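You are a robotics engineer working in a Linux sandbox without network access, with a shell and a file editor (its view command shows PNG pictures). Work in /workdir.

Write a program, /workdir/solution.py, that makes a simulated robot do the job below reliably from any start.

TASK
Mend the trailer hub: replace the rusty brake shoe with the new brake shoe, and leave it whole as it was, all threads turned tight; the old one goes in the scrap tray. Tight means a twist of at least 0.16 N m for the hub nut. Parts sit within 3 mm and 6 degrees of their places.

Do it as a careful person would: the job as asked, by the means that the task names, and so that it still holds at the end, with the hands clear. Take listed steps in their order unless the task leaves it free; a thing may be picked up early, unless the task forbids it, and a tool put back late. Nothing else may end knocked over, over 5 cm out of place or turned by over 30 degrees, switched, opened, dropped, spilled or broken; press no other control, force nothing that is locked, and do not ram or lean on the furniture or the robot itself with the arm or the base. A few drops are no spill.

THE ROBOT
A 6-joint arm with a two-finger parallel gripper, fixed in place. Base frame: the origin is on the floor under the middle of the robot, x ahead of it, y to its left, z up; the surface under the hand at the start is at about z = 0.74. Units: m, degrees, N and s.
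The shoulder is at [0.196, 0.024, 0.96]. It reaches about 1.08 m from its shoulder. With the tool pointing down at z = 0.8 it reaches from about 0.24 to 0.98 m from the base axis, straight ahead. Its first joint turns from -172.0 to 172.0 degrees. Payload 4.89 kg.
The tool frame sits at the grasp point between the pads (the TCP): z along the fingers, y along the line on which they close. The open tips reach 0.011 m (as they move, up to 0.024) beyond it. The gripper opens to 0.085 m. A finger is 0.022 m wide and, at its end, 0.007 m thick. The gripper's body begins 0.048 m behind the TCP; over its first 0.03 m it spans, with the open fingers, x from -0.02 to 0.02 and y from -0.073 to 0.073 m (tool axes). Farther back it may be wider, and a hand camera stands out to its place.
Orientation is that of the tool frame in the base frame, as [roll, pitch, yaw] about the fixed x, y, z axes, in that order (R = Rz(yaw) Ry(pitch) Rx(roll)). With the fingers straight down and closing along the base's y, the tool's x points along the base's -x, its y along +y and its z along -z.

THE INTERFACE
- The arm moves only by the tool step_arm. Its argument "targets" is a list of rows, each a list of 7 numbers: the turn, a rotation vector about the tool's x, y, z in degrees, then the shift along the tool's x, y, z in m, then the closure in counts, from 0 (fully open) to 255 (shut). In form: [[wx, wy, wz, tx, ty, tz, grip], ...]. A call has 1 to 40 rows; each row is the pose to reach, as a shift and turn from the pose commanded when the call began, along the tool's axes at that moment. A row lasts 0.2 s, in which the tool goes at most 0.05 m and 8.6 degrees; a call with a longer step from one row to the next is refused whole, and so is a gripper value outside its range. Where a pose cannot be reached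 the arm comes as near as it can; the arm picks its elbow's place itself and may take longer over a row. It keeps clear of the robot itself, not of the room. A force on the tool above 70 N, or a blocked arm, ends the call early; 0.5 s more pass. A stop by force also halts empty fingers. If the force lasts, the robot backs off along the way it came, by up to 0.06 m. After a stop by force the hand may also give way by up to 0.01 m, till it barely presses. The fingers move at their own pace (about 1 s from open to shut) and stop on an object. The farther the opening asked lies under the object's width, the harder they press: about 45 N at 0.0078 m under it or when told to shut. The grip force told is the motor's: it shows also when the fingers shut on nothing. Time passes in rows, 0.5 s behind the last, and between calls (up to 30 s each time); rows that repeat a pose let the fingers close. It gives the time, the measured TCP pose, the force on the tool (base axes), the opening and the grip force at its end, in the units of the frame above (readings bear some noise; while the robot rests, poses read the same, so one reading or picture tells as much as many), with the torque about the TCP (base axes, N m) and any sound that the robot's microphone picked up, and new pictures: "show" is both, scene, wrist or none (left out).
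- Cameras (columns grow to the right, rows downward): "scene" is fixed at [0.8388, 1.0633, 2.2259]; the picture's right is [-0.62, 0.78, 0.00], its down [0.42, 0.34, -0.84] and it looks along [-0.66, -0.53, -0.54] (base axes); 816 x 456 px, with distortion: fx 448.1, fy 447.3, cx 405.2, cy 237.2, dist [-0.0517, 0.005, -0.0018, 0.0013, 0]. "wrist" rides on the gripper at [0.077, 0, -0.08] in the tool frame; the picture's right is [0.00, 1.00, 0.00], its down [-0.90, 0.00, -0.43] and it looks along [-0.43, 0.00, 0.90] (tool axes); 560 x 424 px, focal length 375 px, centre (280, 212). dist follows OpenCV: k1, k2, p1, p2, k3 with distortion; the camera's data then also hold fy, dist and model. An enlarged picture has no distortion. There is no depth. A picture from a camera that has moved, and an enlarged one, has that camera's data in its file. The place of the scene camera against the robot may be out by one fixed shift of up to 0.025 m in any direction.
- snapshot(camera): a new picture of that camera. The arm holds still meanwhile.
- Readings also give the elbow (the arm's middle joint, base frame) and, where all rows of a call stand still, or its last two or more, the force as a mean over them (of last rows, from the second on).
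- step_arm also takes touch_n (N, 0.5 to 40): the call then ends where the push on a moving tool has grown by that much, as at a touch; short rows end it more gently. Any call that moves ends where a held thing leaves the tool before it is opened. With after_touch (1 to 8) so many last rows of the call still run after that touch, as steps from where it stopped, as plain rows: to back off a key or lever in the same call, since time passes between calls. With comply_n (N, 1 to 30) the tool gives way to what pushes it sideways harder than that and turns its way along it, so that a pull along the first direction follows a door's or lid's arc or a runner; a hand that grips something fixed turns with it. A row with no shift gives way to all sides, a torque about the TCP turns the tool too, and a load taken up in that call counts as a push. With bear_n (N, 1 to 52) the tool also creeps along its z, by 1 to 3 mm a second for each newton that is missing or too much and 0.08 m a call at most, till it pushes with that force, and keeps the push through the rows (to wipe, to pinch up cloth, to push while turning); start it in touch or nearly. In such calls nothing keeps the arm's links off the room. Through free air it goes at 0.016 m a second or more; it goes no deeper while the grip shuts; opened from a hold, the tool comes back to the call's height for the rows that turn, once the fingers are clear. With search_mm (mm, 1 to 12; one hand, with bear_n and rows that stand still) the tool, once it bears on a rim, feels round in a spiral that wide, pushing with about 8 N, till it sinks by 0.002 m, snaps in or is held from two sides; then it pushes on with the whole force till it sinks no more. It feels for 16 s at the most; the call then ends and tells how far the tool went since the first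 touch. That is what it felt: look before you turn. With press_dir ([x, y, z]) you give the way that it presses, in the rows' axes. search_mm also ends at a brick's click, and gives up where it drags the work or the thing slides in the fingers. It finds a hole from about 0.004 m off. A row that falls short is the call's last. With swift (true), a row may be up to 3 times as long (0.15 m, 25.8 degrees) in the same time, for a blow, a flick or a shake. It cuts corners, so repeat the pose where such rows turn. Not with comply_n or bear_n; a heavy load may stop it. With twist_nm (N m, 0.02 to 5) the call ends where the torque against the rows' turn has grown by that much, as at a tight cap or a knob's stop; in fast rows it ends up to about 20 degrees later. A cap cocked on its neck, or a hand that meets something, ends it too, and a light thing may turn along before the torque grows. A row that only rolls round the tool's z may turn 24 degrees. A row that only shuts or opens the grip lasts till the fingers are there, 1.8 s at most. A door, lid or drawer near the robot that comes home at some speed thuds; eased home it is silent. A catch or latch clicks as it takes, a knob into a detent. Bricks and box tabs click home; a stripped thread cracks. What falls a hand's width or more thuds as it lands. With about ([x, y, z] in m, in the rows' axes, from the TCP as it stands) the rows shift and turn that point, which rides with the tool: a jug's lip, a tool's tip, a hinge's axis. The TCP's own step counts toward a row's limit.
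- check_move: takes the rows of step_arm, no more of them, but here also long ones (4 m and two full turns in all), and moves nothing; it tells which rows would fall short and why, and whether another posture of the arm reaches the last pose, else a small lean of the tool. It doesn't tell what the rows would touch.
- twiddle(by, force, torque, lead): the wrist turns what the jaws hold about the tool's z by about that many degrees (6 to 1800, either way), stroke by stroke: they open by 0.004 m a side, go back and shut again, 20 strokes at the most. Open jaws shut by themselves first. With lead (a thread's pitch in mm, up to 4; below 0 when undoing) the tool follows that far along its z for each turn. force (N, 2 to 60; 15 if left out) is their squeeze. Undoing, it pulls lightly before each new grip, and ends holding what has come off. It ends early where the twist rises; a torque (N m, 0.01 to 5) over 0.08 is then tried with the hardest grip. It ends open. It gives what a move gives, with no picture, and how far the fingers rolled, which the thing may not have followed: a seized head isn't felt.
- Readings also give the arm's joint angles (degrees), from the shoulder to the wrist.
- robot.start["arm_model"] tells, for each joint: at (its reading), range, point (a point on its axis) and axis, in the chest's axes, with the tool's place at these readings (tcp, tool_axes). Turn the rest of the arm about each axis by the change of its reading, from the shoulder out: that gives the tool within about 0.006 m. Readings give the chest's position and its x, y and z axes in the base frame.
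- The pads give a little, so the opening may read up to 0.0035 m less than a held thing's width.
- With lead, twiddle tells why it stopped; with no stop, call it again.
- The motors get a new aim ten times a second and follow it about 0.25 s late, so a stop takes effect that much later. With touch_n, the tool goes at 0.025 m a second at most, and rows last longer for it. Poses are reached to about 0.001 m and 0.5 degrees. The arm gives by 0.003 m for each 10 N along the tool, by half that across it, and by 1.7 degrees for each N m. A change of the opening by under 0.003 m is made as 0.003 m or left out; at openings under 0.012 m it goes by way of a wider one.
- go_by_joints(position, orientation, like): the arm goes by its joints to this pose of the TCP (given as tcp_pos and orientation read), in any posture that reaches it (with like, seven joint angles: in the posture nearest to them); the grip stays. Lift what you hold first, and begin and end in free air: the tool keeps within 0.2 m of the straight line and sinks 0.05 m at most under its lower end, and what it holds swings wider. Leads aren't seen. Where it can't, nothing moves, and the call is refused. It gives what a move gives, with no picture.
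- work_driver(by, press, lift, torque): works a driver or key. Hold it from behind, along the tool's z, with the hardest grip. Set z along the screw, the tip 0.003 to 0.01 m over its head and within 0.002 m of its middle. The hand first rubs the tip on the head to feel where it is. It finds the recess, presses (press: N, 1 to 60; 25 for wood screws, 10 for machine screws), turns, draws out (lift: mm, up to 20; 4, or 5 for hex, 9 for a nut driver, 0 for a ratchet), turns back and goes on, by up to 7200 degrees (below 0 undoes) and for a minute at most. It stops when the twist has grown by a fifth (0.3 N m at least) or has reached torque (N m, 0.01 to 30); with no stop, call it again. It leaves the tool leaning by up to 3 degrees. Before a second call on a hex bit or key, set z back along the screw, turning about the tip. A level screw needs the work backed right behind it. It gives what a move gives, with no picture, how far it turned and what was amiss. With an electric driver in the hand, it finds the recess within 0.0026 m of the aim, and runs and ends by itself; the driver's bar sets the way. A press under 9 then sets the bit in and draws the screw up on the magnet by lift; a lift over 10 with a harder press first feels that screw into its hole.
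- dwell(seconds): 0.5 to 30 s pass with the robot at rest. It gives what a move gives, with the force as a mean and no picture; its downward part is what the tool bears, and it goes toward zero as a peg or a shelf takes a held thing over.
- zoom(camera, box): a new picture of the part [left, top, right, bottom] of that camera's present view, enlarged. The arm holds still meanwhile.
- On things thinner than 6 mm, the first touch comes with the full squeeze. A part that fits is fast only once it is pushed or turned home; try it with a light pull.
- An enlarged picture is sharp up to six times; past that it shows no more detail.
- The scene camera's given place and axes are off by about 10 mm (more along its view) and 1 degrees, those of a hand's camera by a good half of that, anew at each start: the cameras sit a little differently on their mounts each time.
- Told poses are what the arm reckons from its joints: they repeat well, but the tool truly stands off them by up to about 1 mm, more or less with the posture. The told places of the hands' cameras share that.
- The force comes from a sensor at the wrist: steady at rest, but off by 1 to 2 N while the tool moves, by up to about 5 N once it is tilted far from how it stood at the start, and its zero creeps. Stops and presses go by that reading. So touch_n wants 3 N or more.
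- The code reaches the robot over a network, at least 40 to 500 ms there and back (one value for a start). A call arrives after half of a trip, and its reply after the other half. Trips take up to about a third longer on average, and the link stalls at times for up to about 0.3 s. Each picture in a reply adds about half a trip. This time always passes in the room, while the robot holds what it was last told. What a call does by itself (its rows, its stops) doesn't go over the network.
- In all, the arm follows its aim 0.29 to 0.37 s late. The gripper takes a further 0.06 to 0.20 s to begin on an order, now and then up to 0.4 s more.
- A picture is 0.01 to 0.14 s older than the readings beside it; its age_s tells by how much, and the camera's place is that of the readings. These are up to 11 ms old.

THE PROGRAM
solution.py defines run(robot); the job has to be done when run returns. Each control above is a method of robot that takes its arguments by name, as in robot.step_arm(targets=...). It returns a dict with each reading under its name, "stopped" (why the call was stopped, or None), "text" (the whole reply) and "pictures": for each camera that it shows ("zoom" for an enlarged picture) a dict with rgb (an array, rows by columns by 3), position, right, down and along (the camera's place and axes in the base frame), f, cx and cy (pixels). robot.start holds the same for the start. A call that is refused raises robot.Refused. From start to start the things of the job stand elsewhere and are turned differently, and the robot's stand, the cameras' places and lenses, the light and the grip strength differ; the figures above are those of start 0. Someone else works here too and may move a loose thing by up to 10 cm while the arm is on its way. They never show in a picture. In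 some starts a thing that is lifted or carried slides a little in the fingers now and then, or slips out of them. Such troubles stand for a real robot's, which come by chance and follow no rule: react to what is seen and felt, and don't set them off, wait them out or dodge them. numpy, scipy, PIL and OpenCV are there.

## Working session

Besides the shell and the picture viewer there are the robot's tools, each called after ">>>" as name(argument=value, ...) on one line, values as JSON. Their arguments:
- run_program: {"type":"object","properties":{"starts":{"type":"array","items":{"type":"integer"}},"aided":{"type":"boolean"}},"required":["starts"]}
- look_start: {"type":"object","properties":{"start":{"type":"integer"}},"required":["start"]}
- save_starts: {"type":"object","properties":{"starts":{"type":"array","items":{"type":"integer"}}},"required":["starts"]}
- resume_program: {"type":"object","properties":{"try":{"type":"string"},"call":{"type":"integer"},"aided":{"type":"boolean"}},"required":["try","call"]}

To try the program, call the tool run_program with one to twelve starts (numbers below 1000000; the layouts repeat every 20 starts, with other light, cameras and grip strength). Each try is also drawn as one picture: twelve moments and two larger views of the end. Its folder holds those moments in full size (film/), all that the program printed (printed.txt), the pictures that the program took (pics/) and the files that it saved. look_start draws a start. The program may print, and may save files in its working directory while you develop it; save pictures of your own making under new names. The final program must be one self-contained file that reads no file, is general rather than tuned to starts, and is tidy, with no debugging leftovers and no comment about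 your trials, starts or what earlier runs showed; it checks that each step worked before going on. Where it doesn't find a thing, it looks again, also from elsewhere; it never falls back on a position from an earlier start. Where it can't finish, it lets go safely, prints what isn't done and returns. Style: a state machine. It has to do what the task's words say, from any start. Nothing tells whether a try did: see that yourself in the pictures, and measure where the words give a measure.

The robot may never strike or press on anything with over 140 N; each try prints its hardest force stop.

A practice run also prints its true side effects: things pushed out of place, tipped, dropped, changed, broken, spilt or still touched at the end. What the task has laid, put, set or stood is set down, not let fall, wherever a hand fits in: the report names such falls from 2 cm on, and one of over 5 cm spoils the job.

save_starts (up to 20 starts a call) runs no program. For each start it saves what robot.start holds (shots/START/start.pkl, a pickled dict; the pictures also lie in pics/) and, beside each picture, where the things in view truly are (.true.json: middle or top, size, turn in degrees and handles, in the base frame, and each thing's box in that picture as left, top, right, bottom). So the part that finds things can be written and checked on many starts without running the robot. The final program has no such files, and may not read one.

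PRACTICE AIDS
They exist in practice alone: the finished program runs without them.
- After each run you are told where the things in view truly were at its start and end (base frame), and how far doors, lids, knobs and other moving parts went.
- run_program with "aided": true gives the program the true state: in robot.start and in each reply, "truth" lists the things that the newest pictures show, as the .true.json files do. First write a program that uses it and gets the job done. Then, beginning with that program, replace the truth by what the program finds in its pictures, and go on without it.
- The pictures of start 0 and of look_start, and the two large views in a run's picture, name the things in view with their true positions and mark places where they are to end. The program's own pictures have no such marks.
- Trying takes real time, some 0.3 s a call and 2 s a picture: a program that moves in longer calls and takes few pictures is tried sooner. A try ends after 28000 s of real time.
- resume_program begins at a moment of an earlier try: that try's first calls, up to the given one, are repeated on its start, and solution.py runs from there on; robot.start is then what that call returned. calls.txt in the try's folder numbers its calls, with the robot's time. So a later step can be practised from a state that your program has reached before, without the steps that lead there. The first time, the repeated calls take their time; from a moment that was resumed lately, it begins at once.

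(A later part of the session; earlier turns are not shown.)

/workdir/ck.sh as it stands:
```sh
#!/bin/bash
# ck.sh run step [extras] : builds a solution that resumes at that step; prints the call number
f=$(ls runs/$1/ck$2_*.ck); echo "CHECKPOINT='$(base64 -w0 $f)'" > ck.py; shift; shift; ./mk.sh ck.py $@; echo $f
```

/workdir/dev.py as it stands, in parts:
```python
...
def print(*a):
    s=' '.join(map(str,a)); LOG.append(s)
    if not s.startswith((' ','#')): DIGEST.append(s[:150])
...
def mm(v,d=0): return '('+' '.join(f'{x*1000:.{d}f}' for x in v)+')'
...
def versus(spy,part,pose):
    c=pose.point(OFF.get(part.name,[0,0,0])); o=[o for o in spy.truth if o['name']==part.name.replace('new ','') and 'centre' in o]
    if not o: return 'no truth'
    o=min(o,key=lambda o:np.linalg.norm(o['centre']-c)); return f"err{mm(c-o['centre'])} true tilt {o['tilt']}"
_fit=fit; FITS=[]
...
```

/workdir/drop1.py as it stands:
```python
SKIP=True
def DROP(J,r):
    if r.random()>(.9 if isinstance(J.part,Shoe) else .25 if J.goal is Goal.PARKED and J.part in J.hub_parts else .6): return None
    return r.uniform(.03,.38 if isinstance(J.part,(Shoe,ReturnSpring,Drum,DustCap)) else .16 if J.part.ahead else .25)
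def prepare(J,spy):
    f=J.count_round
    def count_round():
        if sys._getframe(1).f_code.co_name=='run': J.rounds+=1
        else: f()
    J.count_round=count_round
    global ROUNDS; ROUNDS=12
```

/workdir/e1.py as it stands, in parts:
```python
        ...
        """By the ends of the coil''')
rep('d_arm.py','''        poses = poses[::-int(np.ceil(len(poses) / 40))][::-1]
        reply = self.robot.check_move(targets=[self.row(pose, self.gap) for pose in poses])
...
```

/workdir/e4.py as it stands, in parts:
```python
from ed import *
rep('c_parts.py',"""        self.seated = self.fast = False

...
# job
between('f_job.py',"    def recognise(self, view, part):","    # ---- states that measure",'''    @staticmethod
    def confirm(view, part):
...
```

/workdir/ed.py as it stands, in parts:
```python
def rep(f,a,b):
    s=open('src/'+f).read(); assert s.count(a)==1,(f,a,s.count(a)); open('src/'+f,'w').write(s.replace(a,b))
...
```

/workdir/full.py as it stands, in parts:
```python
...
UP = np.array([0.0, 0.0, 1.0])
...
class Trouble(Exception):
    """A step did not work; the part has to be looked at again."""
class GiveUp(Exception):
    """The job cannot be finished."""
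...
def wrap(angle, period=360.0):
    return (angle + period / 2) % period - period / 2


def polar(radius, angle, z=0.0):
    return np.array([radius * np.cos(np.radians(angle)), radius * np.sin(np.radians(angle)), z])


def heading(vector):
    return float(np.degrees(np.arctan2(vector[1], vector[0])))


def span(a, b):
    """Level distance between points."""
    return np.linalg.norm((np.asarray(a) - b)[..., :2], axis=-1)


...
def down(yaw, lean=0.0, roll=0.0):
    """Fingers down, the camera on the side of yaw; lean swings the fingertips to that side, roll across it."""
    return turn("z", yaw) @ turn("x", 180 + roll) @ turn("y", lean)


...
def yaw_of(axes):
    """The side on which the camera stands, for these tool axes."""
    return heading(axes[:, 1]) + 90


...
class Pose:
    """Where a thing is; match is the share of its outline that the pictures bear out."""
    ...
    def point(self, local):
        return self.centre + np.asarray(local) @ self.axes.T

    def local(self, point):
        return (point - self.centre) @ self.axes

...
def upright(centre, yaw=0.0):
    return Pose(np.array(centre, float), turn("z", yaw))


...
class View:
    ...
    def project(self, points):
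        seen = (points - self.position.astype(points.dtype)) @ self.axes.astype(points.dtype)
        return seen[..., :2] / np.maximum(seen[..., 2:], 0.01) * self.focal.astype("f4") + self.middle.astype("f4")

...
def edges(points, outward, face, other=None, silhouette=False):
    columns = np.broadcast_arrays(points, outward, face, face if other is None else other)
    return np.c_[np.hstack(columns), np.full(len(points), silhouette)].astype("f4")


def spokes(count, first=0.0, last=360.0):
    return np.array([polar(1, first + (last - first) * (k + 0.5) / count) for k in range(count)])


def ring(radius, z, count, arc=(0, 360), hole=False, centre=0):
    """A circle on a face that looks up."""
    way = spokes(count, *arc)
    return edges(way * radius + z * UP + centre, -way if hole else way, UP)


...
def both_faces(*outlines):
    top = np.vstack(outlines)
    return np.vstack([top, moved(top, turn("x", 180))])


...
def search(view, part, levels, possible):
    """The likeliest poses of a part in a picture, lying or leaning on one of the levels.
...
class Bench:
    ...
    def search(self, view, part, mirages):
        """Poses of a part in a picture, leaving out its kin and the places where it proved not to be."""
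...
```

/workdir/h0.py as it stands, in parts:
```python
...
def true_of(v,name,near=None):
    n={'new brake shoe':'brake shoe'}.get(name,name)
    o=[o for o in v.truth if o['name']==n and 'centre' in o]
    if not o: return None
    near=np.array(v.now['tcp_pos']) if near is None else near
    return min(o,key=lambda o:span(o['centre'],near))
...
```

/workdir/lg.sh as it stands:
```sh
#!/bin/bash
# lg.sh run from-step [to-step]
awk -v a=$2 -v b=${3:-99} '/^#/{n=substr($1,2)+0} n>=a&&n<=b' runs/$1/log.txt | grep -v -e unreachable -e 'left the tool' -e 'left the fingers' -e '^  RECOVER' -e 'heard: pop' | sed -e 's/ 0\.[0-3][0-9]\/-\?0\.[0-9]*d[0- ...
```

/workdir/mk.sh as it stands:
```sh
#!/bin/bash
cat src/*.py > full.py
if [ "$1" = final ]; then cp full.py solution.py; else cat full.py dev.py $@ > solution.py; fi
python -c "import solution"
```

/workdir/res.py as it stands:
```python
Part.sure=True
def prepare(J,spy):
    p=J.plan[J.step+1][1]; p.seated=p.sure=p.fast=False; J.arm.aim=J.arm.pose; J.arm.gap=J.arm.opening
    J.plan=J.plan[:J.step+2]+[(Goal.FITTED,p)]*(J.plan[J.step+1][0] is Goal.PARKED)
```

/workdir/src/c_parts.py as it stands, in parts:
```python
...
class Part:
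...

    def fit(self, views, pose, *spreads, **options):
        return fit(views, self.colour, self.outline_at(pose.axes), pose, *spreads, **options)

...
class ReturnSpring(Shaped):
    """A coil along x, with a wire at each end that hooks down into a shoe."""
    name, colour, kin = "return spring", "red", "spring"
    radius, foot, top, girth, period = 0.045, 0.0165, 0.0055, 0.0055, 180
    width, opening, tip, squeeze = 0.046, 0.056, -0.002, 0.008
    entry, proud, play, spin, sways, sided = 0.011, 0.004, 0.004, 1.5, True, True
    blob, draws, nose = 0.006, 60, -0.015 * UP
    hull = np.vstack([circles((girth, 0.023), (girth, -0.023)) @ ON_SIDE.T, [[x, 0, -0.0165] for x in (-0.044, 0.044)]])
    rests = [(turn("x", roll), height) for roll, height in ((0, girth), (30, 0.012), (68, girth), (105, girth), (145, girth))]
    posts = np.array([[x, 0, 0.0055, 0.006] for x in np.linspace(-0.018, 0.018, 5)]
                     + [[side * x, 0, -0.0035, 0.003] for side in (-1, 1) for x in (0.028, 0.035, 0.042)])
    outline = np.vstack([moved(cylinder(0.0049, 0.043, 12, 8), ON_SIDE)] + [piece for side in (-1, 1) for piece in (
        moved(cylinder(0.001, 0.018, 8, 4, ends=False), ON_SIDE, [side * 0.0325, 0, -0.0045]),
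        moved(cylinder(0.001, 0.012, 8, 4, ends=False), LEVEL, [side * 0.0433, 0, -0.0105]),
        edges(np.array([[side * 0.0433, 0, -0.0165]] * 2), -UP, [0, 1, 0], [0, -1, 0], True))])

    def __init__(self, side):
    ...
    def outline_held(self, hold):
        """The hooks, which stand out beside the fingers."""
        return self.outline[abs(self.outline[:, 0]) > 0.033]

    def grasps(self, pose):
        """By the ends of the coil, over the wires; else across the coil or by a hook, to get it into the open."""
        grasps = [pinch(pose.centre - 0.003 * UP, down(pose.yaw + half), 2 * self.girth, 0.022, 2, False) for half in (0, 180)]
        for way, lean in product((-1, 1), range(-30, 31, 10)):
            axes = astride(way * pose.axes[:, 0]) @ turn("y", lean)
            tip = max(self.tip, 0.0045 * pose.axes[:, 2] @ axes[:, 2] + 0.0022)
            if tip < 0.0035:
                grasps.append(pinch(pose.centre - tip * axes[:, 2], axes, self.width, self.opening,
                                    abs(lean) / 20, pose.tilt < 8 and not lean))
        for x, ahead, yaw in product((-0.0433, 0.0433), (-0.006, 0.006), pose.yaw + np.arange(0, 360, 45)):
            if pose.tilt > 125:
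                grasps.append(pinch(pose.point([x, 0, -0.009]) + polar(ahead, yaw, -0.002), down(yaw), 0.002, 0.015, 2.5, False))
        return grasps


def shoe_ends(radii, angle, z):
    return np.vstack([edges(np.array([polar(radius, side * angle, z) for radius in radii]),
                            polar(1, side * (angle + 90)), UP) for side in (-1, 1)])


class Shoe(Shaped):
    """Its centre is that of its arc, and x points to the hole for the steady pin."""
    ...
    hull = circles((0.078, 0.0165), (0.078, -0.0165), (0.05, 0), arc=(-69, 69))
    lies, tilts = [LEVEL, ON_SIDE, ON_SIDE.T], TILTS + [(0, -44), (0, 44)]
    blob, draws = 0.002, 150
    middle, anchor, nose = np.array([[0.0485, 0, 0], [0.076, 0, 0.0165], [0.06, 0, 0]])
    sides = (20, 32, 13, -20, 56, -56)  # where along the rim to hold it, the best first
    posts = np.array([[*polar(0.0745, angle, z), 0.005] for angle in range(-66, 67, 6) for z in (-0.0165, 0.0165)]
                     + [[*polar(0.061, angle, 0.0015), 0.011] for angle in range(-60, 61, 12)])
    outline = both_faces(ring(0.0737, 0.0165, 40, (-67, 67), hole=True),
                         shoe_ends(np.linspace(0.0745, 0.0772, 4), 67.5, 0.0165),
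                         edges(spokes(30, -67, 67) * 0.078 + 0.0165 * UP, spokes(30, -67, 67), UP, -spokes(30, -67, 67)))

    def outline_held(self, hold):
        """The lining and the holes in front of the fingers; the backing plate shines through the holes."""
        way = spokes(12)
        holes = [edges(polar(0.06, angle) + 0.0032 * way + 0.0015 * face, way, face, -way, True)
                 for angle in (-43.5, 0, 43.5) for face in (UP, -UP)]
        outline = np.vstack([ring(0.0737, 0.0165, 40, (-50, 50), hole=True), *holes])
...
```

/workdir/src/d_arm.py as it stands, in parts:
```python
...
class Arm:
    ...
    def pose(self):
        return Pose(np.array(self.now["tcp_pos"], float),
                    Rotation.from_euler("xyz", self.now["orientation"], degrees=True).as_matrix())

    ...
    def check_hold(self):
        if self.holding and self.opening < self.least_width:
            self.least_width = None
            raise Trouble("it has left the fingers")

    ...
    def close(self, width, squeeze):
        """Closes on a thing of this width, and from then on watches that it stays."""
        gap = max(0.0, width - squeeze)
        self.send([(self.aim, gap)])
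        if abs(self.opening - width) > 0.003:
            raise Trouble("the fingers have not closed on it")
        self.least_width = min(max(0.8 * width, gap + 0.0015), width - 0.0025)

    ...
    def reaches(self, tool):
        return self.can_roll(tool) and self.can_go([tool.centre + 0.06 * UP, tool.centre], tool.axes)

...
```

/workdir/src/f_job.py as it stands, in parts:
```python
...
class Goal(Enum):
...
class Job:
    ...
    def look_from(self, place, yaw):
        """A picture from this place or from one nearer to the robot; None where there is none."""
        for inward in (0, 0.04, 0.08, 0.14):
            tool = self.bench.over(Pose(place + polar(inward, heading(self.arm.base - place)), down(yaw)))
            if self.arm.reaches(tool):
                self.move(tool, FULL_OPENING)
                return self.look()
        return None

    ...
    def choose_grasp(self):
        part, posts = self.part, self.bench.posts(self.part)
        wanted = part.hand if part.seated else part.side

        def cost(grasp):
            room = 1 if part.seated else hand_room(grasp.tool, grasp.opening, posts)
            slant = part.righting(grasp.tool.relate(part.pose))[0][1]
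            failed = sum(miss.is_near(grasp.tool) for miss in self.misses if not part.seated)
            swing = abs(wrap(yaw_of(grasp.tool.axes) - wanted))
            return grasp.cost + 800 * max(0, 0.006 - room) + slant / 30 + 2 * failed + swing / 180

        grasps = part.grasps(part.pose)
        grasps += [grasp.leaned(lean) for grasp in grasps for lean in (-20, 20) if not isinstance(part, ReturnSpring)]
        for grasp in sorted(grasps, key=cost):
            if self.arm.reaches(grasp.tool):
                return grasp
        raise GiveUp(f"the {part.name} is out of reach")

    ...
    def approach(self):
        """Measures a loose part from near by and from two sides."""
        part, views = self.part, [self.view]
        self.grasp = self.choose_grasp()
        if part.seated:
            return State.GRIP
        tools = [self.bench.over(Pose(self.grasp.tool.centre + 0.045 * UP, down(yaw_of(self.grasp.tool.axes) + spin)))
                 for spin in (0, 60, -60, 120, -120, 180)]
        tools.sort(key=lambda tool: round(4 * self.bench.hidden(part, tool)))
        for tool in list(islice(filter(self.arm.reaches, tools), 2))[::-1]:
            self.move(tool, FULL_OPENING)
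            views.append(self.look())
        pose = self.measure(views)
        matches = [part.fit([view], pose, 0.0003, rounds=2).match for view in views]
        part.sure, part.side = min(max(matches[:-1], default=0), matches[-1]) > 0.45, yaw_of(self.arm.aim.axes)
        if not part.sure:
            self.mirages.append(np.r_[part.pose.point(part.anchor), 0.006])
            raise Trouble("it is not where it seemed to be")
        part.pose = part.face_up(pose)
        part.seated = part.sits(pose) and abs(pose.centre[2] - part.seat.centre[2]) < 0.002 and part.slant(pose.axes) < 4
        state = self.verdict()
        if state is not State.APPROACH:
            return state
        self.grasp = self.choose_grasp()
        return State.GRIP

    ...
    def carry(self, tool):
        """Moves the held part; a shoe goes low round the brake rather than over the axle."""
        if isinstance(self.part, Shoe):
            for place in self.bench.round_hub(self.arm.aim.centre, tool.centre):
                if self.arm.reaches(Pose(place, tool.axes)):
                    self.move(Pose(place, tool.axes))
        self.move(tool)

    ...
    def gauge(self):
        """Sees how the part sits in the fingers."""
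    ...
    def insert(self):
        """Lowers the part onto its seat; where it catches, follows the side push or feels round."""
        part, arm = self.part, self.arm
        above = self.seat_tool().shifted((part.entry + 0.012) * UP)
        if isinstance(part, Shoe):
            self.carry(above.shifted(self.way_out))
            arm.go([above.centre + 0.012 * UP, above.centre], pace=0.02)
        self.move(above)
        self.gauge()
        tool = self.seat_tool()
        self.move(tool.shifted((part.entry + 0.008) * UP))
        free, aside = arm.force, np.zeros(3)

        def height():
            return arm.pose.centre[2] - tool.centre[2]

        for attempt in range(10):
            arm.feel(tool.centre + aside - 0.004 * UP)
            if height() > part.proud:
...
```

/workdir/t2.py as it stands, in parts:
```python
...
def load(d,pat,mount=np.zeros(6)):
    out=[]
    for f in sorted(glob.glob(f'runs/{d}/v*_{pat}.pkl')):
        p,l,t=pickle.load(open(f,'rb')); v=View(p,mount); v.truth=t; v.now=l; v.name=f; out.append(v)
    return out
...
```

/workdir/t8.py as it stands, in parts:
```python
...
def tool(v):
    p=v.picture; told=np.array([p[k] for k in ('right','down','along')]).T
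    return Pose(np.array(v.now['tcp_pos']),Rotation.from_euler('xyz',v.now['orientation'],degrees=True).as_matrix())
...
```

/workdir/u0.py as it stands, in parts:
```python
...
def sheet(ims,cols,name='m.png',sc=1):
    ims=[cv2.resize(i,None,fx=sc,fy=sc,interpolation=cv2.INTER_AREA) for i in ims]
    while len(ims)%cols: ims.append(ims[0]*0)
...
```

```bash
cd /workdir; r=$(ls runs | tail -1); echo $r; ./lg.sh $r 0; ./ck.sh 037_start115 11 res.py
```

```text
039_start142
#12 take off the return spring t=0 call=0
  LOCATE v0 S[0.81/0.35] S[0.75/0.27] S[0.80/0.34] S[0.86/0.37] (-9 -29 63) tilt 138 err(4 3 13) tt 145
  APPROACH v4 S[0.86/0.37] S[0.75/0.32] S[0.70/0.29] (-14 -28 52) tilt 142 err(-0 -0 1) tt 145
  GRIP w=0.0 yaw -118 lean 0 cost 2.5 fits False
  SET_DOWN v6 (65 162 41)
  LOCATE v6 S[0.98/0.49] (21 -53 52) tilt 89 err(28 12 11) tt 123
  APPROACH v7 S[0.98/0.49] S[0.83/0.30] S[0.83/0.35] (-11 -25 49) tilt 120 err(-1 -1 2) tt 123
  GRIP w=0.0564 yaw -120 lean 32 cost 1.5 fits False
take off the return spring: the fingers met something on their way
  LOCATE v9 0.88/0.36d0.3t120 (-12 -25 49) tilt 120 err(-1 -1 1) tt 125
  APPROACH v10 S[0.91/0.39] S[0.92/0.40] S[0.97/0.43] (-12 -25 48) tilt 122 err(-1 -1 0) tt 125
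  GRIP w=0.0564 yaw -120 lean 23 cost 1.0 fits False
take off the return spring: the fingers met something on their way
  LOCATE v12 0.97/0.45d0.3t122 (-12 -25 48) tilt 122 err(-1 -1 0) tt 126
  APPROACH v13 S[0.97/0.45] S[0.97/0.45] S[0.97/0.42] (-12 -25 49) tilt 125 err(-1 -1 0) tt 126
  GRIP w=0.0564 yaw 60 lean 32 cost 1.5 fits False
take off the return spring: the fingers met something on their way
  LOCATE v15 0.95/0.40d0.3t125 (-12 -26 49) tilt 125 err(-1 -1 0) tt 127
  APPROACH v16 S[0.95/0.40] S[0.97/0.48] S[0.97/0.41] (-12 -26 49) tilt 126 err(-1 -1 0) tt 127
  GRIP w=0.0148 yaw -120 lean 0 cost 2.5 fits False
take off the return spring: the fingers met something on their way
  LOCATE v18 0.97/0.41d0.2t126 (-12 -26 49) tilt 126 err(-1 -1 0) tt 127
  APPROACH v19 S[0.97/0.42] S[0.97/0.44] S[0.95/0.43] (-12 -26 49) tilt 126 err(-1 -1 0) tt 127
  GRIP w=0.0151 yaw -30 lean 0 cost 2.5 fits False
take off the return spring: the fingers met something on their way
  LOCATE v21 0.98/0.44d0.3t126 (-12 -26 49) tilt 126 err(-1 -1 0) tt 127
  APPROACH v22 S[0.98/0.44] S[0.95/0.42] S[0.98/0.44] (-12 -26 49) tilt 125 err(-1 -1 0) tt 127
  GRIP w=0.0564 yaw 60 lean 23 cost 1.0 fits False
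take off the return spring: the fingers met something on their way
  LOCATE v24 0.98/0.43d0.4t125 (-12 -25 49) tilt 125 err(-1 -1 0) tt 127
  APPROACH v25 S[0.97/0.43] S[0.97/0.40] S[0.98/0.43] (-12 -26 49) tilt 127 err(-1 -1 -0) tt 127
  GRIP w=0.0151 yaw 60 lean 0 cost 2.5 fits False
take off the return spring: the fingers met something on their way
  LOCATE v27 0.98/0.44d0.1t127 (-12 -26 49) tilt 127 err(-1 -1 -0) tt 127
  APPROACH v28 S[0.98/0.43] S[0.97/0.42] S[0.92/0.41] (-12 -26 49) tilt 128 err(-1 -1 0) tt 127
  GRIP w=0.0145 yaw -165 lean 0 cost 2.5 fits False
take off the return spring: the fingers met something on their way
  LOCATE v30 0.92/0.40d0.3t128 (-12 -26 49) tilt 128 err(0 -1 0) tt 127
  APPROACH v31 S[0.94/0.41] S[0.95/0.41] S[0.98/0.46] (-12 -26 49) tilt 128 err(0 -1 0) tt 127
  GRIP w=0.0024 yaw -120 lean 0 cost 2.5 fits False
  SET_DOWN v33 (-392 142 41)
  LOCATE v33 0.95/0.44d5.7t68 S[0.98/0.45] (-340 99 2) tilt 73 err(-0 -1 1) tt 73
  APPROACH v34 S[0.98/0.45] S[0.97/0.46] S[0.94/0.46] (-339 99 -0) tilt 68 err(-0 -1 -0) tt 73
#13 fit the return spring t=1084 call=172
  LOCATE v36 0.95/0.44d0.2t68 (-339 99 -0) tilt 68 err(-0 -1 -0) tt 73
  APPROACH v37 S[1.00/0.45] S[0.98/0.44] S[0.95/0.47] (-339 99 -0) tilt 68 err(-0 -1 -0) tt 73
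  GRIP w=0.0461 yaw 4 lean 0 cost 0.0 fits False
  SET_DOWN v39 (-115 114 48)
  LOCATE v39 0.86/0.42d0.3t0 (-77 77 2) tilt 0 err(-1 -1 -0) tt 0
  GRIP w=0.0461 yaw -45 lean 10 cost 0.5 fits False
  SET_DOWN v42 (-69 69 75)
  LOCATE v42 0.91/0.44d0.8t0 (-78 77 2) tilt 0 err(-0 -1 -0) tt 0
  GRIP w=0.0461 yaw 135 lean 0 cost 0.0 fits True
      in (0.2 -0.3 9.8) [-0.3 -0.2  0.5]
      in (0.2 -0.2 9.6) [-0.9  0.3  3.4]
      in (1.1 0.2 9.7) [-1.4 -0.9  0.2]
      in (1.2 0.3 9.5) [-1.5  0.   3.9]
      in (0.5 -0.7 9.3) [-0.6 -0.1 -0.2]
      in (0.6 -0.7 9.1) [-0.4  0.8  3.2]
      in (0.4 -1.6 9.3) [-0.3 -0.3  0.5]
      in (0.5 -1.6 9.1) [-1.   0.2  4.1]
      in (1.9 0.8 8.7) [-1.4  0.  -0.2]
      in (2.0 0.8 8.5) [-1.6  0.5  2.8]
      in (1.4 1.0 7.9) [-1.3  0.1 -0.7]
      in (0.7 1.4 7.6) [-1.1  0.7  3.9]
      in (-0.3 2.0 7.9) [-1.2  0.3  0.4]
      in (-0.2 2.0 7.7) [-1.4  1.3  3.4]
      in (-0.3 1.8 8.0) [-0.1 -0.1  1.3]
      in (-0.2 1.9 7.8) [-1.1  0.8  4.1]
      in (-0.4 2.0 7.9) [-0.8 -0.1  0.9]
      in (-0.3 2.0 7.8) [-1.5  0.7  4.2]
      in (-1.8 2.1 9.8) [-1.  -0.1 -0.9]
      in (-1.7 2.0 9.5) [-1.8  0.4  2.4]
  INSERT v45 0.93/0.31d0.3t0 0.96/0.31d0.9t1 (0 -39 82)
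fit the return spring: it does not go onto its seat
  SET_DOWN v46 (-77 77 78)
  LOCATE v46 0.92/0.45d0.3t0 (-77 77 2) tilt 0 err(0 -1 -0) tt 0
  GRIP w=0.0461 yaw 135 lean 0 cost 0.0 fits True
      in (0.0 0.0 9.8) [0.5 0.3 0.2]
      in (0.2 -0.1 9.6) [0.  0.7 3.2]
      in (0.9 0.5 9.5) [-0.1  0.3  0.9]
      in (1.3 -0.1 9.4) [-0.1  0.8  3.1]
      in (-1.4 1.2 9.5) [-0.1  0.4  0.8]
      in (-1.3 1.3 9.3) [-0.2  0.8  3.7]
      in (0.4 -1.2 9.2) [ 0.5 -0.2  1.4]
      in (0.5 -1.1 9.1) [0.5 0.7 4.5]
      in (0.5 1.0 8.9) [0.9 0.  0.8]
      in (0.6 1.0 8.8) [0.3 1.2 3.7]
      in (0.9 2.0 9.1) [-0.1 -0.1  0.7]
      in (1.0 2.0 8.9) [-0.4  0.4  3.8]
      in (1.1 -0.8 8.8) [0.8 0.3 0.2]
      in (1.2 -0.8 8.7) [0.3 0.8 3.3]
      in (-0.2 1.8 8.7) [0.2 0.3 1. ]
      in (-0.1 1.8 8.5) [0.1 0.6 3.9]
      in (-1.0 -2.0 8.7) [0.3 0.3 1.2]
      in (-0.9 -1.9 8.6) [-0.3  0.9  4. ]
      in (2.2 0.8 8.8) [ 0.3 -0.6  0.9]
      in (2.2 0.8 8.6) [-0.4 -0.2  4. ]
  INSERT v49 0.89/0.31d0.3t0 0.93/0.32d0.5t1 (2 -43 85)
fit the return spring: it does not go onto its seat
  SET_DOWN v50 (-77 77 78)
  LOCATE v50 0.89/0.46d0.1t0 (-77 77 2) tilt 0 err(0 -1 -0) tt 0
  GRIP w=0.0461 yaw 135 lean 0 cost 0.0 fits True
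      in (0.1 -0.5 10.0) [ 0.  -0.1  1.1]
      in (0.2 -0.4 9.8) [-0.5  0.7  4. ]
      in (1.3 -0.0 9.6) [-0.4  0.   0.5]
      in (1.4 -0.0 9.4) [-0.9  0.8  3.8]
      in (1.3 -0.0 9.3) [-0.5  0.6  0.9]
      in (1.4 0.1 9.2) [-1.3  0.8  3.6]
      in (-0.4 1.3 9.0) [-0.2 -0.3  1.4]
      in (-0.3 1.4 8.8) [-0.4  0.2  4.1]
      in (1.0 1.3 8.9) [0.6 0.6 2. ]
      in (1.1 1.3 8.8) [-0.2  1.5  4.8]
      in (1.1 1.2 8.5) [-0.3  0.   1. ]
      in (1.2 1.3 8.3) [-0.6  0.9  4. ]
      in (1.5 -1.2 8.6) [-0.5 -0.2  1. ]
      in (1.6 -1.2 8.4) [-1.1  0.4  4.3]
      in (-0.7 1.8 8.5) [-0.4 -0.4  1.1]
      in (-0.7 1.8 8.3) [-0.6  0.5  4.1]
      in (-0.8 -1.4 8.3) [-0.4 -0.4  1.6]
      in (-0.7 -1.3 8.1) [-1.1  0.4  4.6]
      in (2.3 0.9 8.2) [-0.1  0.2  0.9]
      in (2.4 0.9 8.0) [-0.3  0.6  4.1]
  INSERT v53 0.96/0.31d0.4t0 0.96/0.33d0.9t1 (2 -43 85)
fit the return spring: it does not go onto its seat
  SET_DOWN v54 (-77 77 77)
  LOCATE v54 0.88/0.44d0.5t0 (-77 77 2) tilt 0 err(0 -1 -0) tt 0
  GRIP w=0.0461 yaw 135 lean 0 cost 0.0 fits True
      in (0.2 -0.5 9.5) [-0.1 -0.3  0.7]
      in (0.3 -0.6 9.0) [ 0.5 -0.2  3.3]
      in (1.0 0.1 9.0) [-0.3 -0.3  0.9]
      in (1.1 0.1 8.8) [-1.1  0.3  3.8]
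      in (-0.9 1.1 8.5) [ 0. -1.  1.]
      in (-0.8 1.1 8.3) [-0.6 -0.2  3.9]
      in (-0.4 -1.6 8.4) [ 0.2 -0.4  1.4]
      in (-0.3 -1.5 8.2) [-0.3  0.6  4.4]
      in (0.9 0.9 8.3) [-0.3 -1.   1.2]
      in (1.0 0.9 8.1) [-1.   0.   4.3]
      in (-1.6 -0.1 8.3) [ 1.  -0.8  1.2]
      in (-1.5 -0.1 8.2) [ 0.3 -0.1  4.1]
      in (1.7 -0.6 7.8) [-0.2  0.5  0.2]
      in (1.8 -0.6 7.6) [-0.6  1.1  3.3]
      in (1.1 -0.1 7.7) [-0.1 -0.9  1. ]
      in (1.2 -0.1 7.6) [-0.5  0.   4.1]
      in (-1.2 -2.2 7.7) [ 0.7 -0.1  2.5]
      in (-1.1 -2.2 7.5) [0.4 0.3 4.7]
      in (2.1 0.2 7.5) [-0.3 -0.4  0.4]
      in (2.1 0.3 7.3) [-0.2  0.6  3.9]
  INSERT v57 0.93/0.33d0.6t0 0.96/0.34d0.8t1 (1 -43 85)
fit the return spring: it does not go onto its seat
  SET_DOWN v58 (-77 77 77)
  LOCATE v58 0.89/0.45d0.4t0 (-77 77 2) tilt 0 err(0 -1 -0) tt 0
  GRIP w=0.0461 yaw 135 lean 0 cost 0.0 fits True
      in (-0.5 0.1 9.8) [-0.4  0.1  0.3]
      in (-0.4 0.1 9.6) [-0.7  0.9  3.6]
      in (0.5 -0.6 9.6) [-0.2 -0.4  0.1]
      in (0.6 -0.5 9.4) [-0.6  0.6  3.5]
      in (-0.5 1.3 9.2) [-0.6 -0.4  0.1]
      in (-0.4 1.3 9.0) [-0.9  0.3  3.2]
      in (-0.1 -1.6 8.9) [-0.5  0.1 -0.7]
      in (-0.1 -1.5 8.8) [-0.8  0.9  2.6]
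      in (-0.2 -1.2 8.3) [-0.3 -0.5 -0.3]
      in (-0.1 -1.1 8.1) [-0.8  0.3  3. ]
      in (0.6 -1.9 7.3) [-0.5 -0.3 -1.5]
      in (0.5 -1.8 5.7) [-0.5 -0.9 -0.5]
      in (0.3 -0.8 0.1) [-0.5  0.3  0. ]
  INSERT v61 0.89/0.29d0.4t0 0.93/0.30d0.9t1 (-1 -43 112)
  LOCATE v62 0.94/0.41d1.5t0 seated err(-1 -0 -0) tt 0
#14 fit the return spring t=1499 call=458
The hub has its new shoe and is whole again; the rusty shoe is in the scrap tray.
END t 1501.8 calls 459
runs/037_start115/ck11_235.ck
```

>>> resume_program(try="037_start115", call=246, aided=true)

```text
start 115: the program ran to its end; ended at 911 s after 243 calls; force stops 0; side effects: none; picture: runs/040_start115/film.png
truly, at the start (base frame, m): brake shoe middle [0.864, -0.168, 0.761], turned -135.0 degrees; brake drum middle [0.806, -0.353, 0.815], turned -135.0 degrees; dust cap middle [0.806, -0.353, 0.87], turned -135.0 degrees; shoe scrap top [0.99, -0.063, 0.749], turned -135.0 degrees
truly, at the end (base frame, m): brake shoe middle [0.84, -0.319, 0.791], turned 42.0 degrees; steady spring middle [0.849, -0.311, 0.799], turned -138.0 degrees; return spring middle [1.0, -0.229, 0.752], turned 169.0 degrees; brake shoe middle [0.864, -0.168, 0.761], turned -135.0 degrees; steady spring middle [0.702, -0.437, 0.751], turned -134.0 degrees; return spring middle [0.823, -0.377, 0.788], turned -136.0 degrees; large bearing middle [0.806, -0.353, 0.79], turned -135.0 degrees; spacer tube middle [0.807, -0.353, 0.823], turned -137.0 degrees; brake drum middle [0.655, -0.569, 0.783], turned -135.0 degrees; small bearing middle [0.673, -0.36, 0.761], turned -33.0 degrees; thrust washer middle [0.73, -0.229, 0.748], turned -180.0 degrees; steady cap middle [0.849, -0.311, 0.812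], turned -135.0 degrees; steady cap middle [0.661, -0.415, 0.75], turned -105.0 degrees; hub nut middle [0.684, -0.277, 0.753], turned 45.0 degrees; dust cap middle [0.552, -0.444, 0.769], turned -130.0 degrees; rusty brake shoe middle [0.998, -0.263, 0.775], turned 179.0 degrees
Giving up: the return spring is out of reach. Not done: fit the return spring
END t 911.3 calls 243
```

```bash
cd /workdir; r=$(ls runs | tail -1); echo $r; ./lg.sh $r 0
```

```text
040_start115
#11 take off the return spring t=0 call=0
  LOCATE v0 S[0.89/0.39] (1 41 55) tilt 155 err(0 -0 3) tt 153
  APPROACH v1 S[0.89/0.39] S[0.92/0.38] S[0.84/0.33] (1 41 53) tilt 153 err(0 0 1) tt 153
  GRIP w=0.0024 yaw 42 lean 0 cost 2.5 fits False
  SET_DOWN v3 (183 94 73)
  LOCATE v3 S[0.69/0.25] S[0.81/0.30] S[0.69/0.29] S[0.66/0.24] S[0.91/0.34] (44 47 68) tilt 87 err(15 32 26) tt 156
  APPROACH v8 S[0.91/0.34] S[0.73/0.31] S[0.94/0.41] (1 35 53) tilt 156 err(1 1 2) tt 156
  GRIP w=0.0024 yaw 35 lean 0 cost 2.5 fits False
  SET_DOWN v10 (-216 88 107)
  LOCATE v10 S[0.98/0.49] (-155 78 8) tilt 86 err(1 2 3) tt 112
  APPROACH v11 S[0.98/0.49] S[0.98/0.50] S[0.97/0.44] (-156 78 9) tilt 105 err(1 1 1) tt 112
  GRIP w=0.046 yaw 25 lean 10 cost 0.5 fits False
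  SET_DOWN v13 (117 116 57)
  LOCATE v13 0.67/0.29d1.4t30 S[0.94/0.46] (84 83 5) tilt 21 err(1 0 3) tt 22
  APPROACH v14 S[0.94/0.46] S[0.97/0.44] S[0.94/0.45] (84 83 5) tilt 22 err(0 1 2) tt 22
#12 fit the return spring t=693 call=130
  LOCATE v16 0.94/0.47d0.6t22 (85 83 5) tilt 22 err(1 1 2) tt 22
  APPROACH v17 S[0.94/0.47] S[0.97/0.43] S[0.92/0.42] (85 84 3) tilt 22 err(1 1 0) tt 22
  GRIP w=0.0464 yaw -134 lean 10 cost 0.5 fits False
  SET_DOWN v19 (99 98 71)
  LOCATE v19 0.84/0.39d1.6t0 (79 77 2) tilt 0 err(1 1 1) tt 0
  APPROACH v20 S[0.95/0.41] S[0.91/0.44] S[0.91/0.39] (79 77 2) tilt 0 err(1 2 1) tt 0
  GRIP w=0.046 yaw -135 lean 10 cost 0.5 fits False
  SET_DOWN v22 (68 68 75)
  LOCATE v22 0.91/0.50d0.3t0 (77 77 2) tilt 0 err(1 1 1) tt 0
  GRIP w=0.046 yaw 45 lean 0 cost 0.0 fits True
      in (0.2 0.2 9.6) [-0.6 -0.1 -0.2]
      in (0.3 0.0 9.2) [-0.9  0.4  2.9]
      in (-0.1 0.2 7.6) [-0.3  0.7 -0.6]
      in (-0.0 0.4 5.7) [-0.8  0.5  0.2]
      in (-0.4 -0.1 -2.0) [-1.  -0.1  3.9]
  INSERT v25 0.93/0.35d0.1t0 0.93/0.35d0.3t1 (-0 42 109)
  LOCATE v26 0.81/0.34d8.7t0 S[1.00/0.44] (-1 36 54) tilt 159 err(1 -0 2) tt 161
  APPROACH v27 S[1.00/0.44] S[0.97/0.43] S[0.97/0.42] (-1 36 53) tilt 160 err(1 0 0) tt 161
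  GRIP w=0.0024 yaw 44 lean 0 cost 2.5 fits False
  SET_DOWN v29 (145 -88 71)
  LOCATE v29 S[0.98/0.53] (232 -44 11) tilt 112 err(1 1 1) tt 112
Giving up: the return spring is out of reach. Not done: fit the return spring
END t 911.3 calls 243
```

```bash
cd /workdir && cat > h4.py <<'E'
from h0 import *
S=Shoe()
def test(v,half,name='brake shoe'):
    seat=v.hub.carry(upright(Shoe.home,half)); o=true_of(v,name,seat.point([.0475,0,0]))
    if o is None: return ''
    out=''
    for sh,sp in((.001,1),(.0015,1.5)):
        p=S.fit([v],seat,sh,spin=sp); out+=f' {wrap(p.yaw-seat.yaw):.1f}/{p.match:.2f}/{span(p.point(S.nose),seat.point(S.nose))*1000:.1f}'
    return f"true {wrap(o['yaw']-seat.yaw):.1f}:"+out
for r in sorted(glob.glob('runs/035*')):
    V=load(r[5:],'SURVEY_'); N=load(r[5:],'LOCATE_new*')
    if V: print(r[-3:],test(V[0],0),'|',test(N[-1],180) if len(N)>2 else '')
for v in load('040_start115','_*')[:9]+load('040_start115','_*')[26:29]: print(v.name[18:22],round(wrap(yaw_of(v.tool.axes)-v.hub.yaw)),test(v,0))
E
python h4.py
```

```text
102 true 0.3: -0.9/0.77/1.0 1.6/0.77/1.9 | true -0.7: 1.6/0.85/3.3 -2.1/0.87/1.8
103 true 0.0: -1.0/0.85/1.3 1.7/0.84/2.0 | true 0.0: -1.5/0.87/0.4 -1.5/0.85/0.4
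105 true 0.3: -1.0/0.88/1.0 -1.0/0.88/1.0 | true 2.3: 0.5/0.87/0.9 0.6/0.87/0.9
107 true 0.0: -0.8/0.85/1.0 -0.8/0.85/1.0 | true -1.0: -1.7/0.85/0.9 -1.8/0.87/1.0
108 true -0.2: -1.0/0.83/1.4 -1.0/0.83/1.4 | true 0.8: -0.2/0.87/0.9 -0.2/0.87/0.9
111 true 0.2: 1.6/0.68/1.8 1.6/0.68/1.8 | true 2.2: 0.4/0.87/0.6 0.4/0.87/0.6
113 true 0.0: -0.9/0.82/1.5 -0.9/0.82/1.5 | true -1.0: -1.5/0.85/1.5 -1.9/0.84/1.8
114 true -0.1: -1.0/0.74/1.2 -1.0/0.74/1.2 | true -0.1: -1.5/0.84/2.0 -1.5/0.84/2.0
118 true 0.0: -0.8/0.78/1.1 -0.9/0.77/1.1 | true 1.0: -0.6/0.87/0.7 -0.6/0.87/0.7
136 true 0.1: -0.9/0.83/1.1 -0.9/0.85/1.1 | 
v000 -180 true 0.1: 1.7/0.97/1.7 1.7/0.97/1.7
v001 102 true 0.1: 1.6/0.86/2.2 1.7/0.86/2.2
v002 42 true 0.1: -1.3/0.65/0.6 -1.4/0.63/0.6
v003 0 true -4.9: -0.0/0.00/0.0 -0.0/0.00/0.0
v004 90 true -4.9: 0.4/0.13/2.2 0.6/0.13/2.4
v005 -180 true -179.9: -0.0/0.00/0.0 -0.0/0.00/0.0
v006 0 true -4.9: -0.0/0.00/0.0 -0.0/0.00/0.0
v007 90 true -4.9: 1.2/0.79/6.7 1.1/0.79/6.8
v008 124 true -4.9: -2.8/0.85/2.1 -2.9/0.86/2.1
v026 -180 true -2.9: -1.0/0.96/1.1 -1.1/0.96/1.1
v027 103 true -2.9: -1.0/0.84/2.0 -1.1/0.84/2.0
v028 43 true -2.9: -1.2/0.67/1.8 -1.2/0.67/1.8
```

```bash
cd /workdir && cat > h5.py <<'E'
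from h0 import *
S=Shoe()
def outl(a):
    return both_faces(ring(0.0737, 0.0165, 40, (-a, a), hole=True), shoe_ends(np.linspace(0.0745, 0.0772, 4), a, 0.0165), edges(spokes(30, -a, a) * 0.078 + 0.0165 * UP, spokes(30, -a, a), UP, -spokes(30, -a, a)))
C=[]
for r in sorted(glob.glob('runs/035*')):
    V=load(r[5:],'SURVEY_'); N=load(r[5:],'_new*')
    for v,half in [(v,0) for v in V[:1]]+[(v,180) for v in N[3:][-1:]]:
        seat=v.hub.carry(upright(Shoe.home,half)); C.append((v,true_of(v,'brake shoe',seat.point([.0475,0,0]))))
    for v in N:
        if 'APPROACH' in v.name: C.append((v,true_of(v,'brake shoe')))
for a in(65,66,67,68,69,70):
    o=outl(a); R=[]
    for v,t in C:
        p=upright(np.array(t['centre'])-polar(.0475,t['yaw']),t['yaw']); p.centre[2]=round((p.centre[2]-.7615)/.03)*.03+v.hub.centre[2]+.0165
        q=fit([v],'light',o,p,.0015,spin=1.5); R.append((wrap(q.yaw-t['yaw']),q.score))
    R=np.array(R); print(a,R.mean(0).round(3),R[:,0].std().round(2))
E
python h5.py
```

```text
65 [0.006 0.522] 1.85
66 [1.514 0.519] 0.92
67 [-0.231  0.524] 1.56
68 [-0.646  0.532] 0.63
69 [-0.407  0.533] 1.23
70 [-0.113  0.494] 0.95
```

```bash
cd /workdir && cat > h6.py <<'E'
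from h0 import *
ims=[]
for r in('035_start103','035_start111','035_start114','039_start142','040_start115'):
    for v in load(r,'INSERT_return*')[:2]:
        row=[]
        for x in(-.0435,.0435):
            q=v.project(v.seat.point([x,0,-.0055])).astype(int); im=v.picture['rgb'][q[1]-40:q[1]+40,q[0]-40:q[0]+40,::-1]
            im=cv2.resize((255*(im/255.)**.6).astype('u1'),None,fx=3,fy=3,interpolation=cv2.INTER_CUBIC); cv2.circle(im,(121,121),2,(0,255,0),-1); ims.append(im)
sheet(ims,6)
E
python h6.py
```

```text
(no output)
```

View /workdir/m.png

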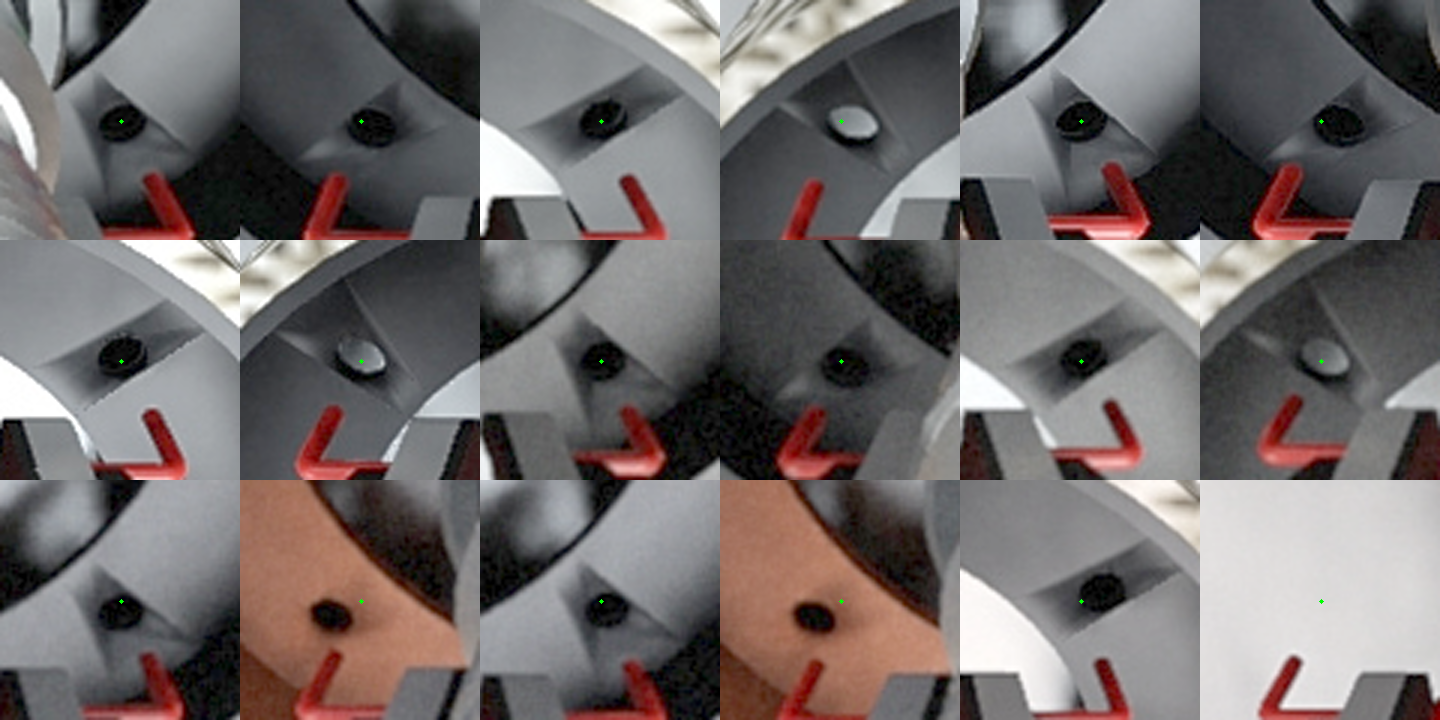

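```bash
cd /workdir && python - <<'E'
from ed import *
rep('d_arm.py',"""        if abs(self.opening - width) > 0.003:
            raise Trouble("the fingers have not closed on it")
        self.least_width = min(max(0.8 * width, gap + 0.0015), width - 0.0025)""","""        if abs(self.opening - width) > min(0.003, 0.4 * width):
            raise Trouble("the fingers have not closed on it")
        self.least_width = max(0.8 * self.opening, gap + 0.0015)""")
rep('c_parts.py',"down(yaw), 0.002, 0.015, 2.5, False)","down(yaw), 0.0024, 0.015, 2.5, False)")
rep('c_parts.py',"((0, girth), (30, 0.012), (68, girth), (105, girth), (145, girth))","((0, girth), (22, 0.0155), (72, girth), (112, girth), (155, girth))")
rep('c_parts.py',"np.linspace(0.0745, 0.0772, 4), 67.5, 0.0165)","np.linspace(0.0745, 0.0772, 4), 68.2, 0.0165)")
rep('c_parts.py','''    def fit(self, views, pose, *spreads, **options):''','''    def find_seat(self, view):
        """Corrects its seat from a picture, if the seat can shift."""

    def fit(self, views, pose, *spreads, **options):''')
rep('c_parts.py','''        return self.outline[abs(self.outline[:, 0]) > 0.033]
''','''        return self.outline[abs(self.outline[:, 0]) > 0.033]

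    def find_seat(self, view):
        """Between the holes in the shoes, which look dark, or bright where they catch the light."""
        holes = []
        for guess in (upright(self.seat.point([x, 0, -0.0055])) for x in (-0.0435, 0.0435)):
            found = max((fit([view], "light", ring(0.0026, 0, 16, hole=dark), guess) for dark in (True, False)),
                        key=lambda pose: pose.score)
            holes.append(found.centre if found.match > 0.7 else guess.centre)
        self.seat = upright(np.mean(holes, axis=0) + 0.0055 * UP, heading(holes[1] - holes[0]))
''')
rep('f_job.py',"""        self.gauge()
""","""        self.gauge()
        part.find_seat(self.view)
""")
rep('f_job.py',"for lean in (-20, 20) if not isinstance(part, ReturnSpring)]","for lean in (-20, 20, -40, 40) if grasp.tool.tilt > 175]")
rep('f_job.py',"""            return grasp.cost + 800 * max(0, 0.006 - room) + slant / 30 + 2 * failed + swing / 180""","""            detour = self.goal is Goal.FITTED and not grasp.fits
            return grasp.cost + 800 * max(0, 0.006 - room) + slant / 30 + 2 * failed + 1.2 * detour + swing / 180""")
rep('f_job.py',"""            if self.arm.reaches(tool):
                return tool
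        raise GiveUp(f"there is no room""","""            if self.arm.reaches(tool) and self.arm.reaches(Pose(tool.carry(self.hold).point(self.part.middle) + 0.03 * UP, down(self.facing))):
                return tool
        raise GiveUp(f"there is no room""")
E
cat > h7.py <<'E'
from h0 import *
for r in sorted(glob.glob('runs/035*'))+['runs/039_start142','runs/040_start115']:
    for v in load(r[5:],'INSERT_return*')[:2]:
        s=''
        for x in(-.0435,.0435):
            g=upright(v.seat.point([x,0,-.0055]))
            for rad in (.0026,.003):
                R=[fit([v],'light',ring(rad,0,16,hole=d),g) for d in(True,False)]; b=max(R,key=lambda p:p.score)
                s+=f' {mm(v.seat.local(b.centre)[:2]-[x,0],1):11} {b.match:.2f}/{b.score:.2f}'
            s+=' |'
        print(r[-3:],s)
E
python h7.py
```

```text
102  (-0.3 -0.2) 0.56/0.19 (0.0 0.2)   0.81/0.23 | (1.6 0.6)   0.56/0.13 (0.9 0.7)   0.69/0.17 |
102  (-0.1 0.5)  0.50/0.18 (0.5 0.2)   0.88/0.24 | (-0.4 -0.6) 1.00/0.41 (-0.2 -0.6) 1.00/0.31 |
103  (-0.3 -0.2) 0.69/0.24 (-0.1 0.1)  1.00/0.30 | (-0.1 0.9)  0.62/0.15 (-0.8 1.1)  0.81/0.21 |
103  (-0.5 -0.1) 0.50/0.19 (-0.1 -0.2) 0.94/0.28 | (-1.4 -0.2) 1.00/0.45 (-1.3 -0.3) 1.00/0.36 |
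105  (-0.3 -0.0) 0.56/0.19 (0.2 0.3)   0.88/0.24 | (-0.9 0.4)  0.56/0.13 (-1.5 0.5)  0.75/0.17 |
105  (0.5 0.7)   0.44/0.17 (0.6 -0.1)  0.81/0.23 | (0.8 -1.0)  0.94/0.23 (0.9 -1.1)  0.50/0.16 |
107  (-0.0 0.2)  0.50/0.18 (0.4 0.5)   0.88/0.23 | (1.0 1.3)   0.56/0.12 (0.3 1.2)   0.69/0.15 |
107  (0.1 0.3)   0.44/0.18 (0.4 0.1)   0.88/0.25 | (-1.3 -0.2) 1.00/0.40 (-1.2 -0.3) 1.00/0.36 |
108  (-0.2 -0.1) 0.62/0.20 (0.2 0.1)   0.94/0.26 | (-1.0 0.7)  0.50/0.15 (-1.7 0.8)  0.81/0.19 |
108  (-0.5 -0.1) 0.56/0.21 (-0.1 -0.3) 0.94/0.29 | (-0.8 -0.8) 1.00/0.35 (-0.7 -0.9) 0.94/0.28 |
111  (-0.4 -0.3) 0.62/0.23 (0.1 -0.1)  1.00/0.32 | (-1.3 -0.0) 0.56/0.16 (-1.8 0.5)  0.81/0.22 |
111  (-0.5 -0.2) 0.56/0.22 (0.2 -0.4)  1.00/0.30 | (-0.1 -0.8) 0.88/0.32 (0.2 -1.0)  0.81/0.25 |
113  (-1.0 -0.1) 0.56/0.22 (-0.2 0.1)  0.88/0.28 | (1.0 1.0)   0.56/0.15 (0.5 1.1)   0.81/0.23 |
113  (-0.1 0.0)  0.44/0.21 (-0.0 -0.6) 1.00/0.30 | (-0.8 -0.4) 1.00/0.43 (-0.6 -0.5) 1.00/0.30 |
114  (-0.6 -0.2) 0.62/0.22 (-0.3 -0.1) 0.88/0.27 | (0.6 0.9)   0.56/0.12 (-0.1 0.9)  0.69/0.17 |
114  (-0.2 -0.5) 0.62/0.22 (-0.0 -0.6) 1.00/0.29 | (-0.7 -0.6) 0.94/0.30 (-0.5 -0.8) 1.00/0.26 |
118  (-0.7 -0.5) 0.56/0.22 (0.0 -0.2)  0.94/0.29 | (-1.0 0.5)  0.62/0.15 (-1.6 0.9)  0.69/0.19 |
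118  (-0.3 -0.3) 0.56/0.20 (0.3 -0.5)  0.94/0.28 | (-0.4 -0.7) 1.00/0.33 (-0.3 -0.7) 0.62/0.21 |
142  (-0.5 1.3)  0.75/0.24 (-0.1 1.4)  1.00/0.30 | (4.2 2.0)   1.00/0.34 (4.2 2.2)   1.00/0.35 |
142  (-1.0 0.7)  0.81/0.26 (-0.9 0.9)  1.00/0.30 | (4.2 2.2)   1.00/0.35 (4.3 2.3)   1.00/0.35 |
115  (-3.2 -1.3) 0.56/0.21 (-2.6 -1.6) 1.00/0.29 | (8.9 9.2)   0.31/0.19 (9.1 8.8)   0.31/0.17 |
```

```bash
cd /workdir && python - <<'E'
from ed import *
rep('c_parts.py',"ring(0.0026, 0, 16, hole=dark)","ring(0.003, 0, 16, hole=dark)")
rep('c_parts.py',"if found.match > 0.7 else guess.centre","if found.match > 0.6 else guess.centre")
E
cat > lg.py <<'E'
import sys,re,glob
# lg.py run-pattern [steps...] : one line for each plain step, detail for the chosen ones
for r in sorted(glob.glob('runs/'+sys.argv[1])):
    try: T=open(r+'/log.txt').read()
    except Exception: print(r,'no log'); continue
    S=re.split(r'(?m)^#',T)[1:]; print('==',r[5:],T.strip().split('\n')[-1]); want=sys.argv[2:]
    for s,nx in zip(S,S[1:]+['t=0']):
        L=s.strip().split('\n'); n=L[0].split()[0]; dt=float(re.search(r't=(\d+)',nx)[1])-float(re.search(r't=(\d+)',L[0])[1])
        tr=[l.split(': ')[-1] if not l.startswith(('SKIP','Giving')) else l[:90] for l in L[1:] if not l.startswith((' ','END','The hub'))]; g=sum('GRIP' in l for l in L); ins=sum(l.startswith('      in') for l in L)
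        if n in want:
            print('#'+L[0]); k=0
            for l in L[1:]:
                if l.startswith('      in'): k+=1; last=l; continue
                if k: print(f'   {k}x',last.strip()); k=0
                if re.search('unreachable|left the tool|  RECOVER|heard: pop',l): continue
                print(re.sub(r' 0\.[0-3]\d/-?0\.\d+d[\d.]+t\d+','',l).replace('true tilt','tt').replace('0.','.')[:170])
        elif not want and (tr or g>1 or ins>4 or s.count('PRESS')>1): print(' #'+L[0].split(' t=')[0],f'{dt:.0f}s g{g} i{ins}','; '.join(re.sub(r'DROP .* at','DROP',t).replace('it has left the fingers','left').replace('the fingers met something on their way','met').replace('it is not where it seemed to be','mirage').replace('the fingers have not closed on it','noclose') for t in tr))
E
./mk.sh && python mock2.py | tail -2 && ./mk.sh drop1.py
```

```text
The hub has its new shoe and is whole again; the rusty shoe is in the scrap tray.
END t 724.6244313725542 calls 472
```

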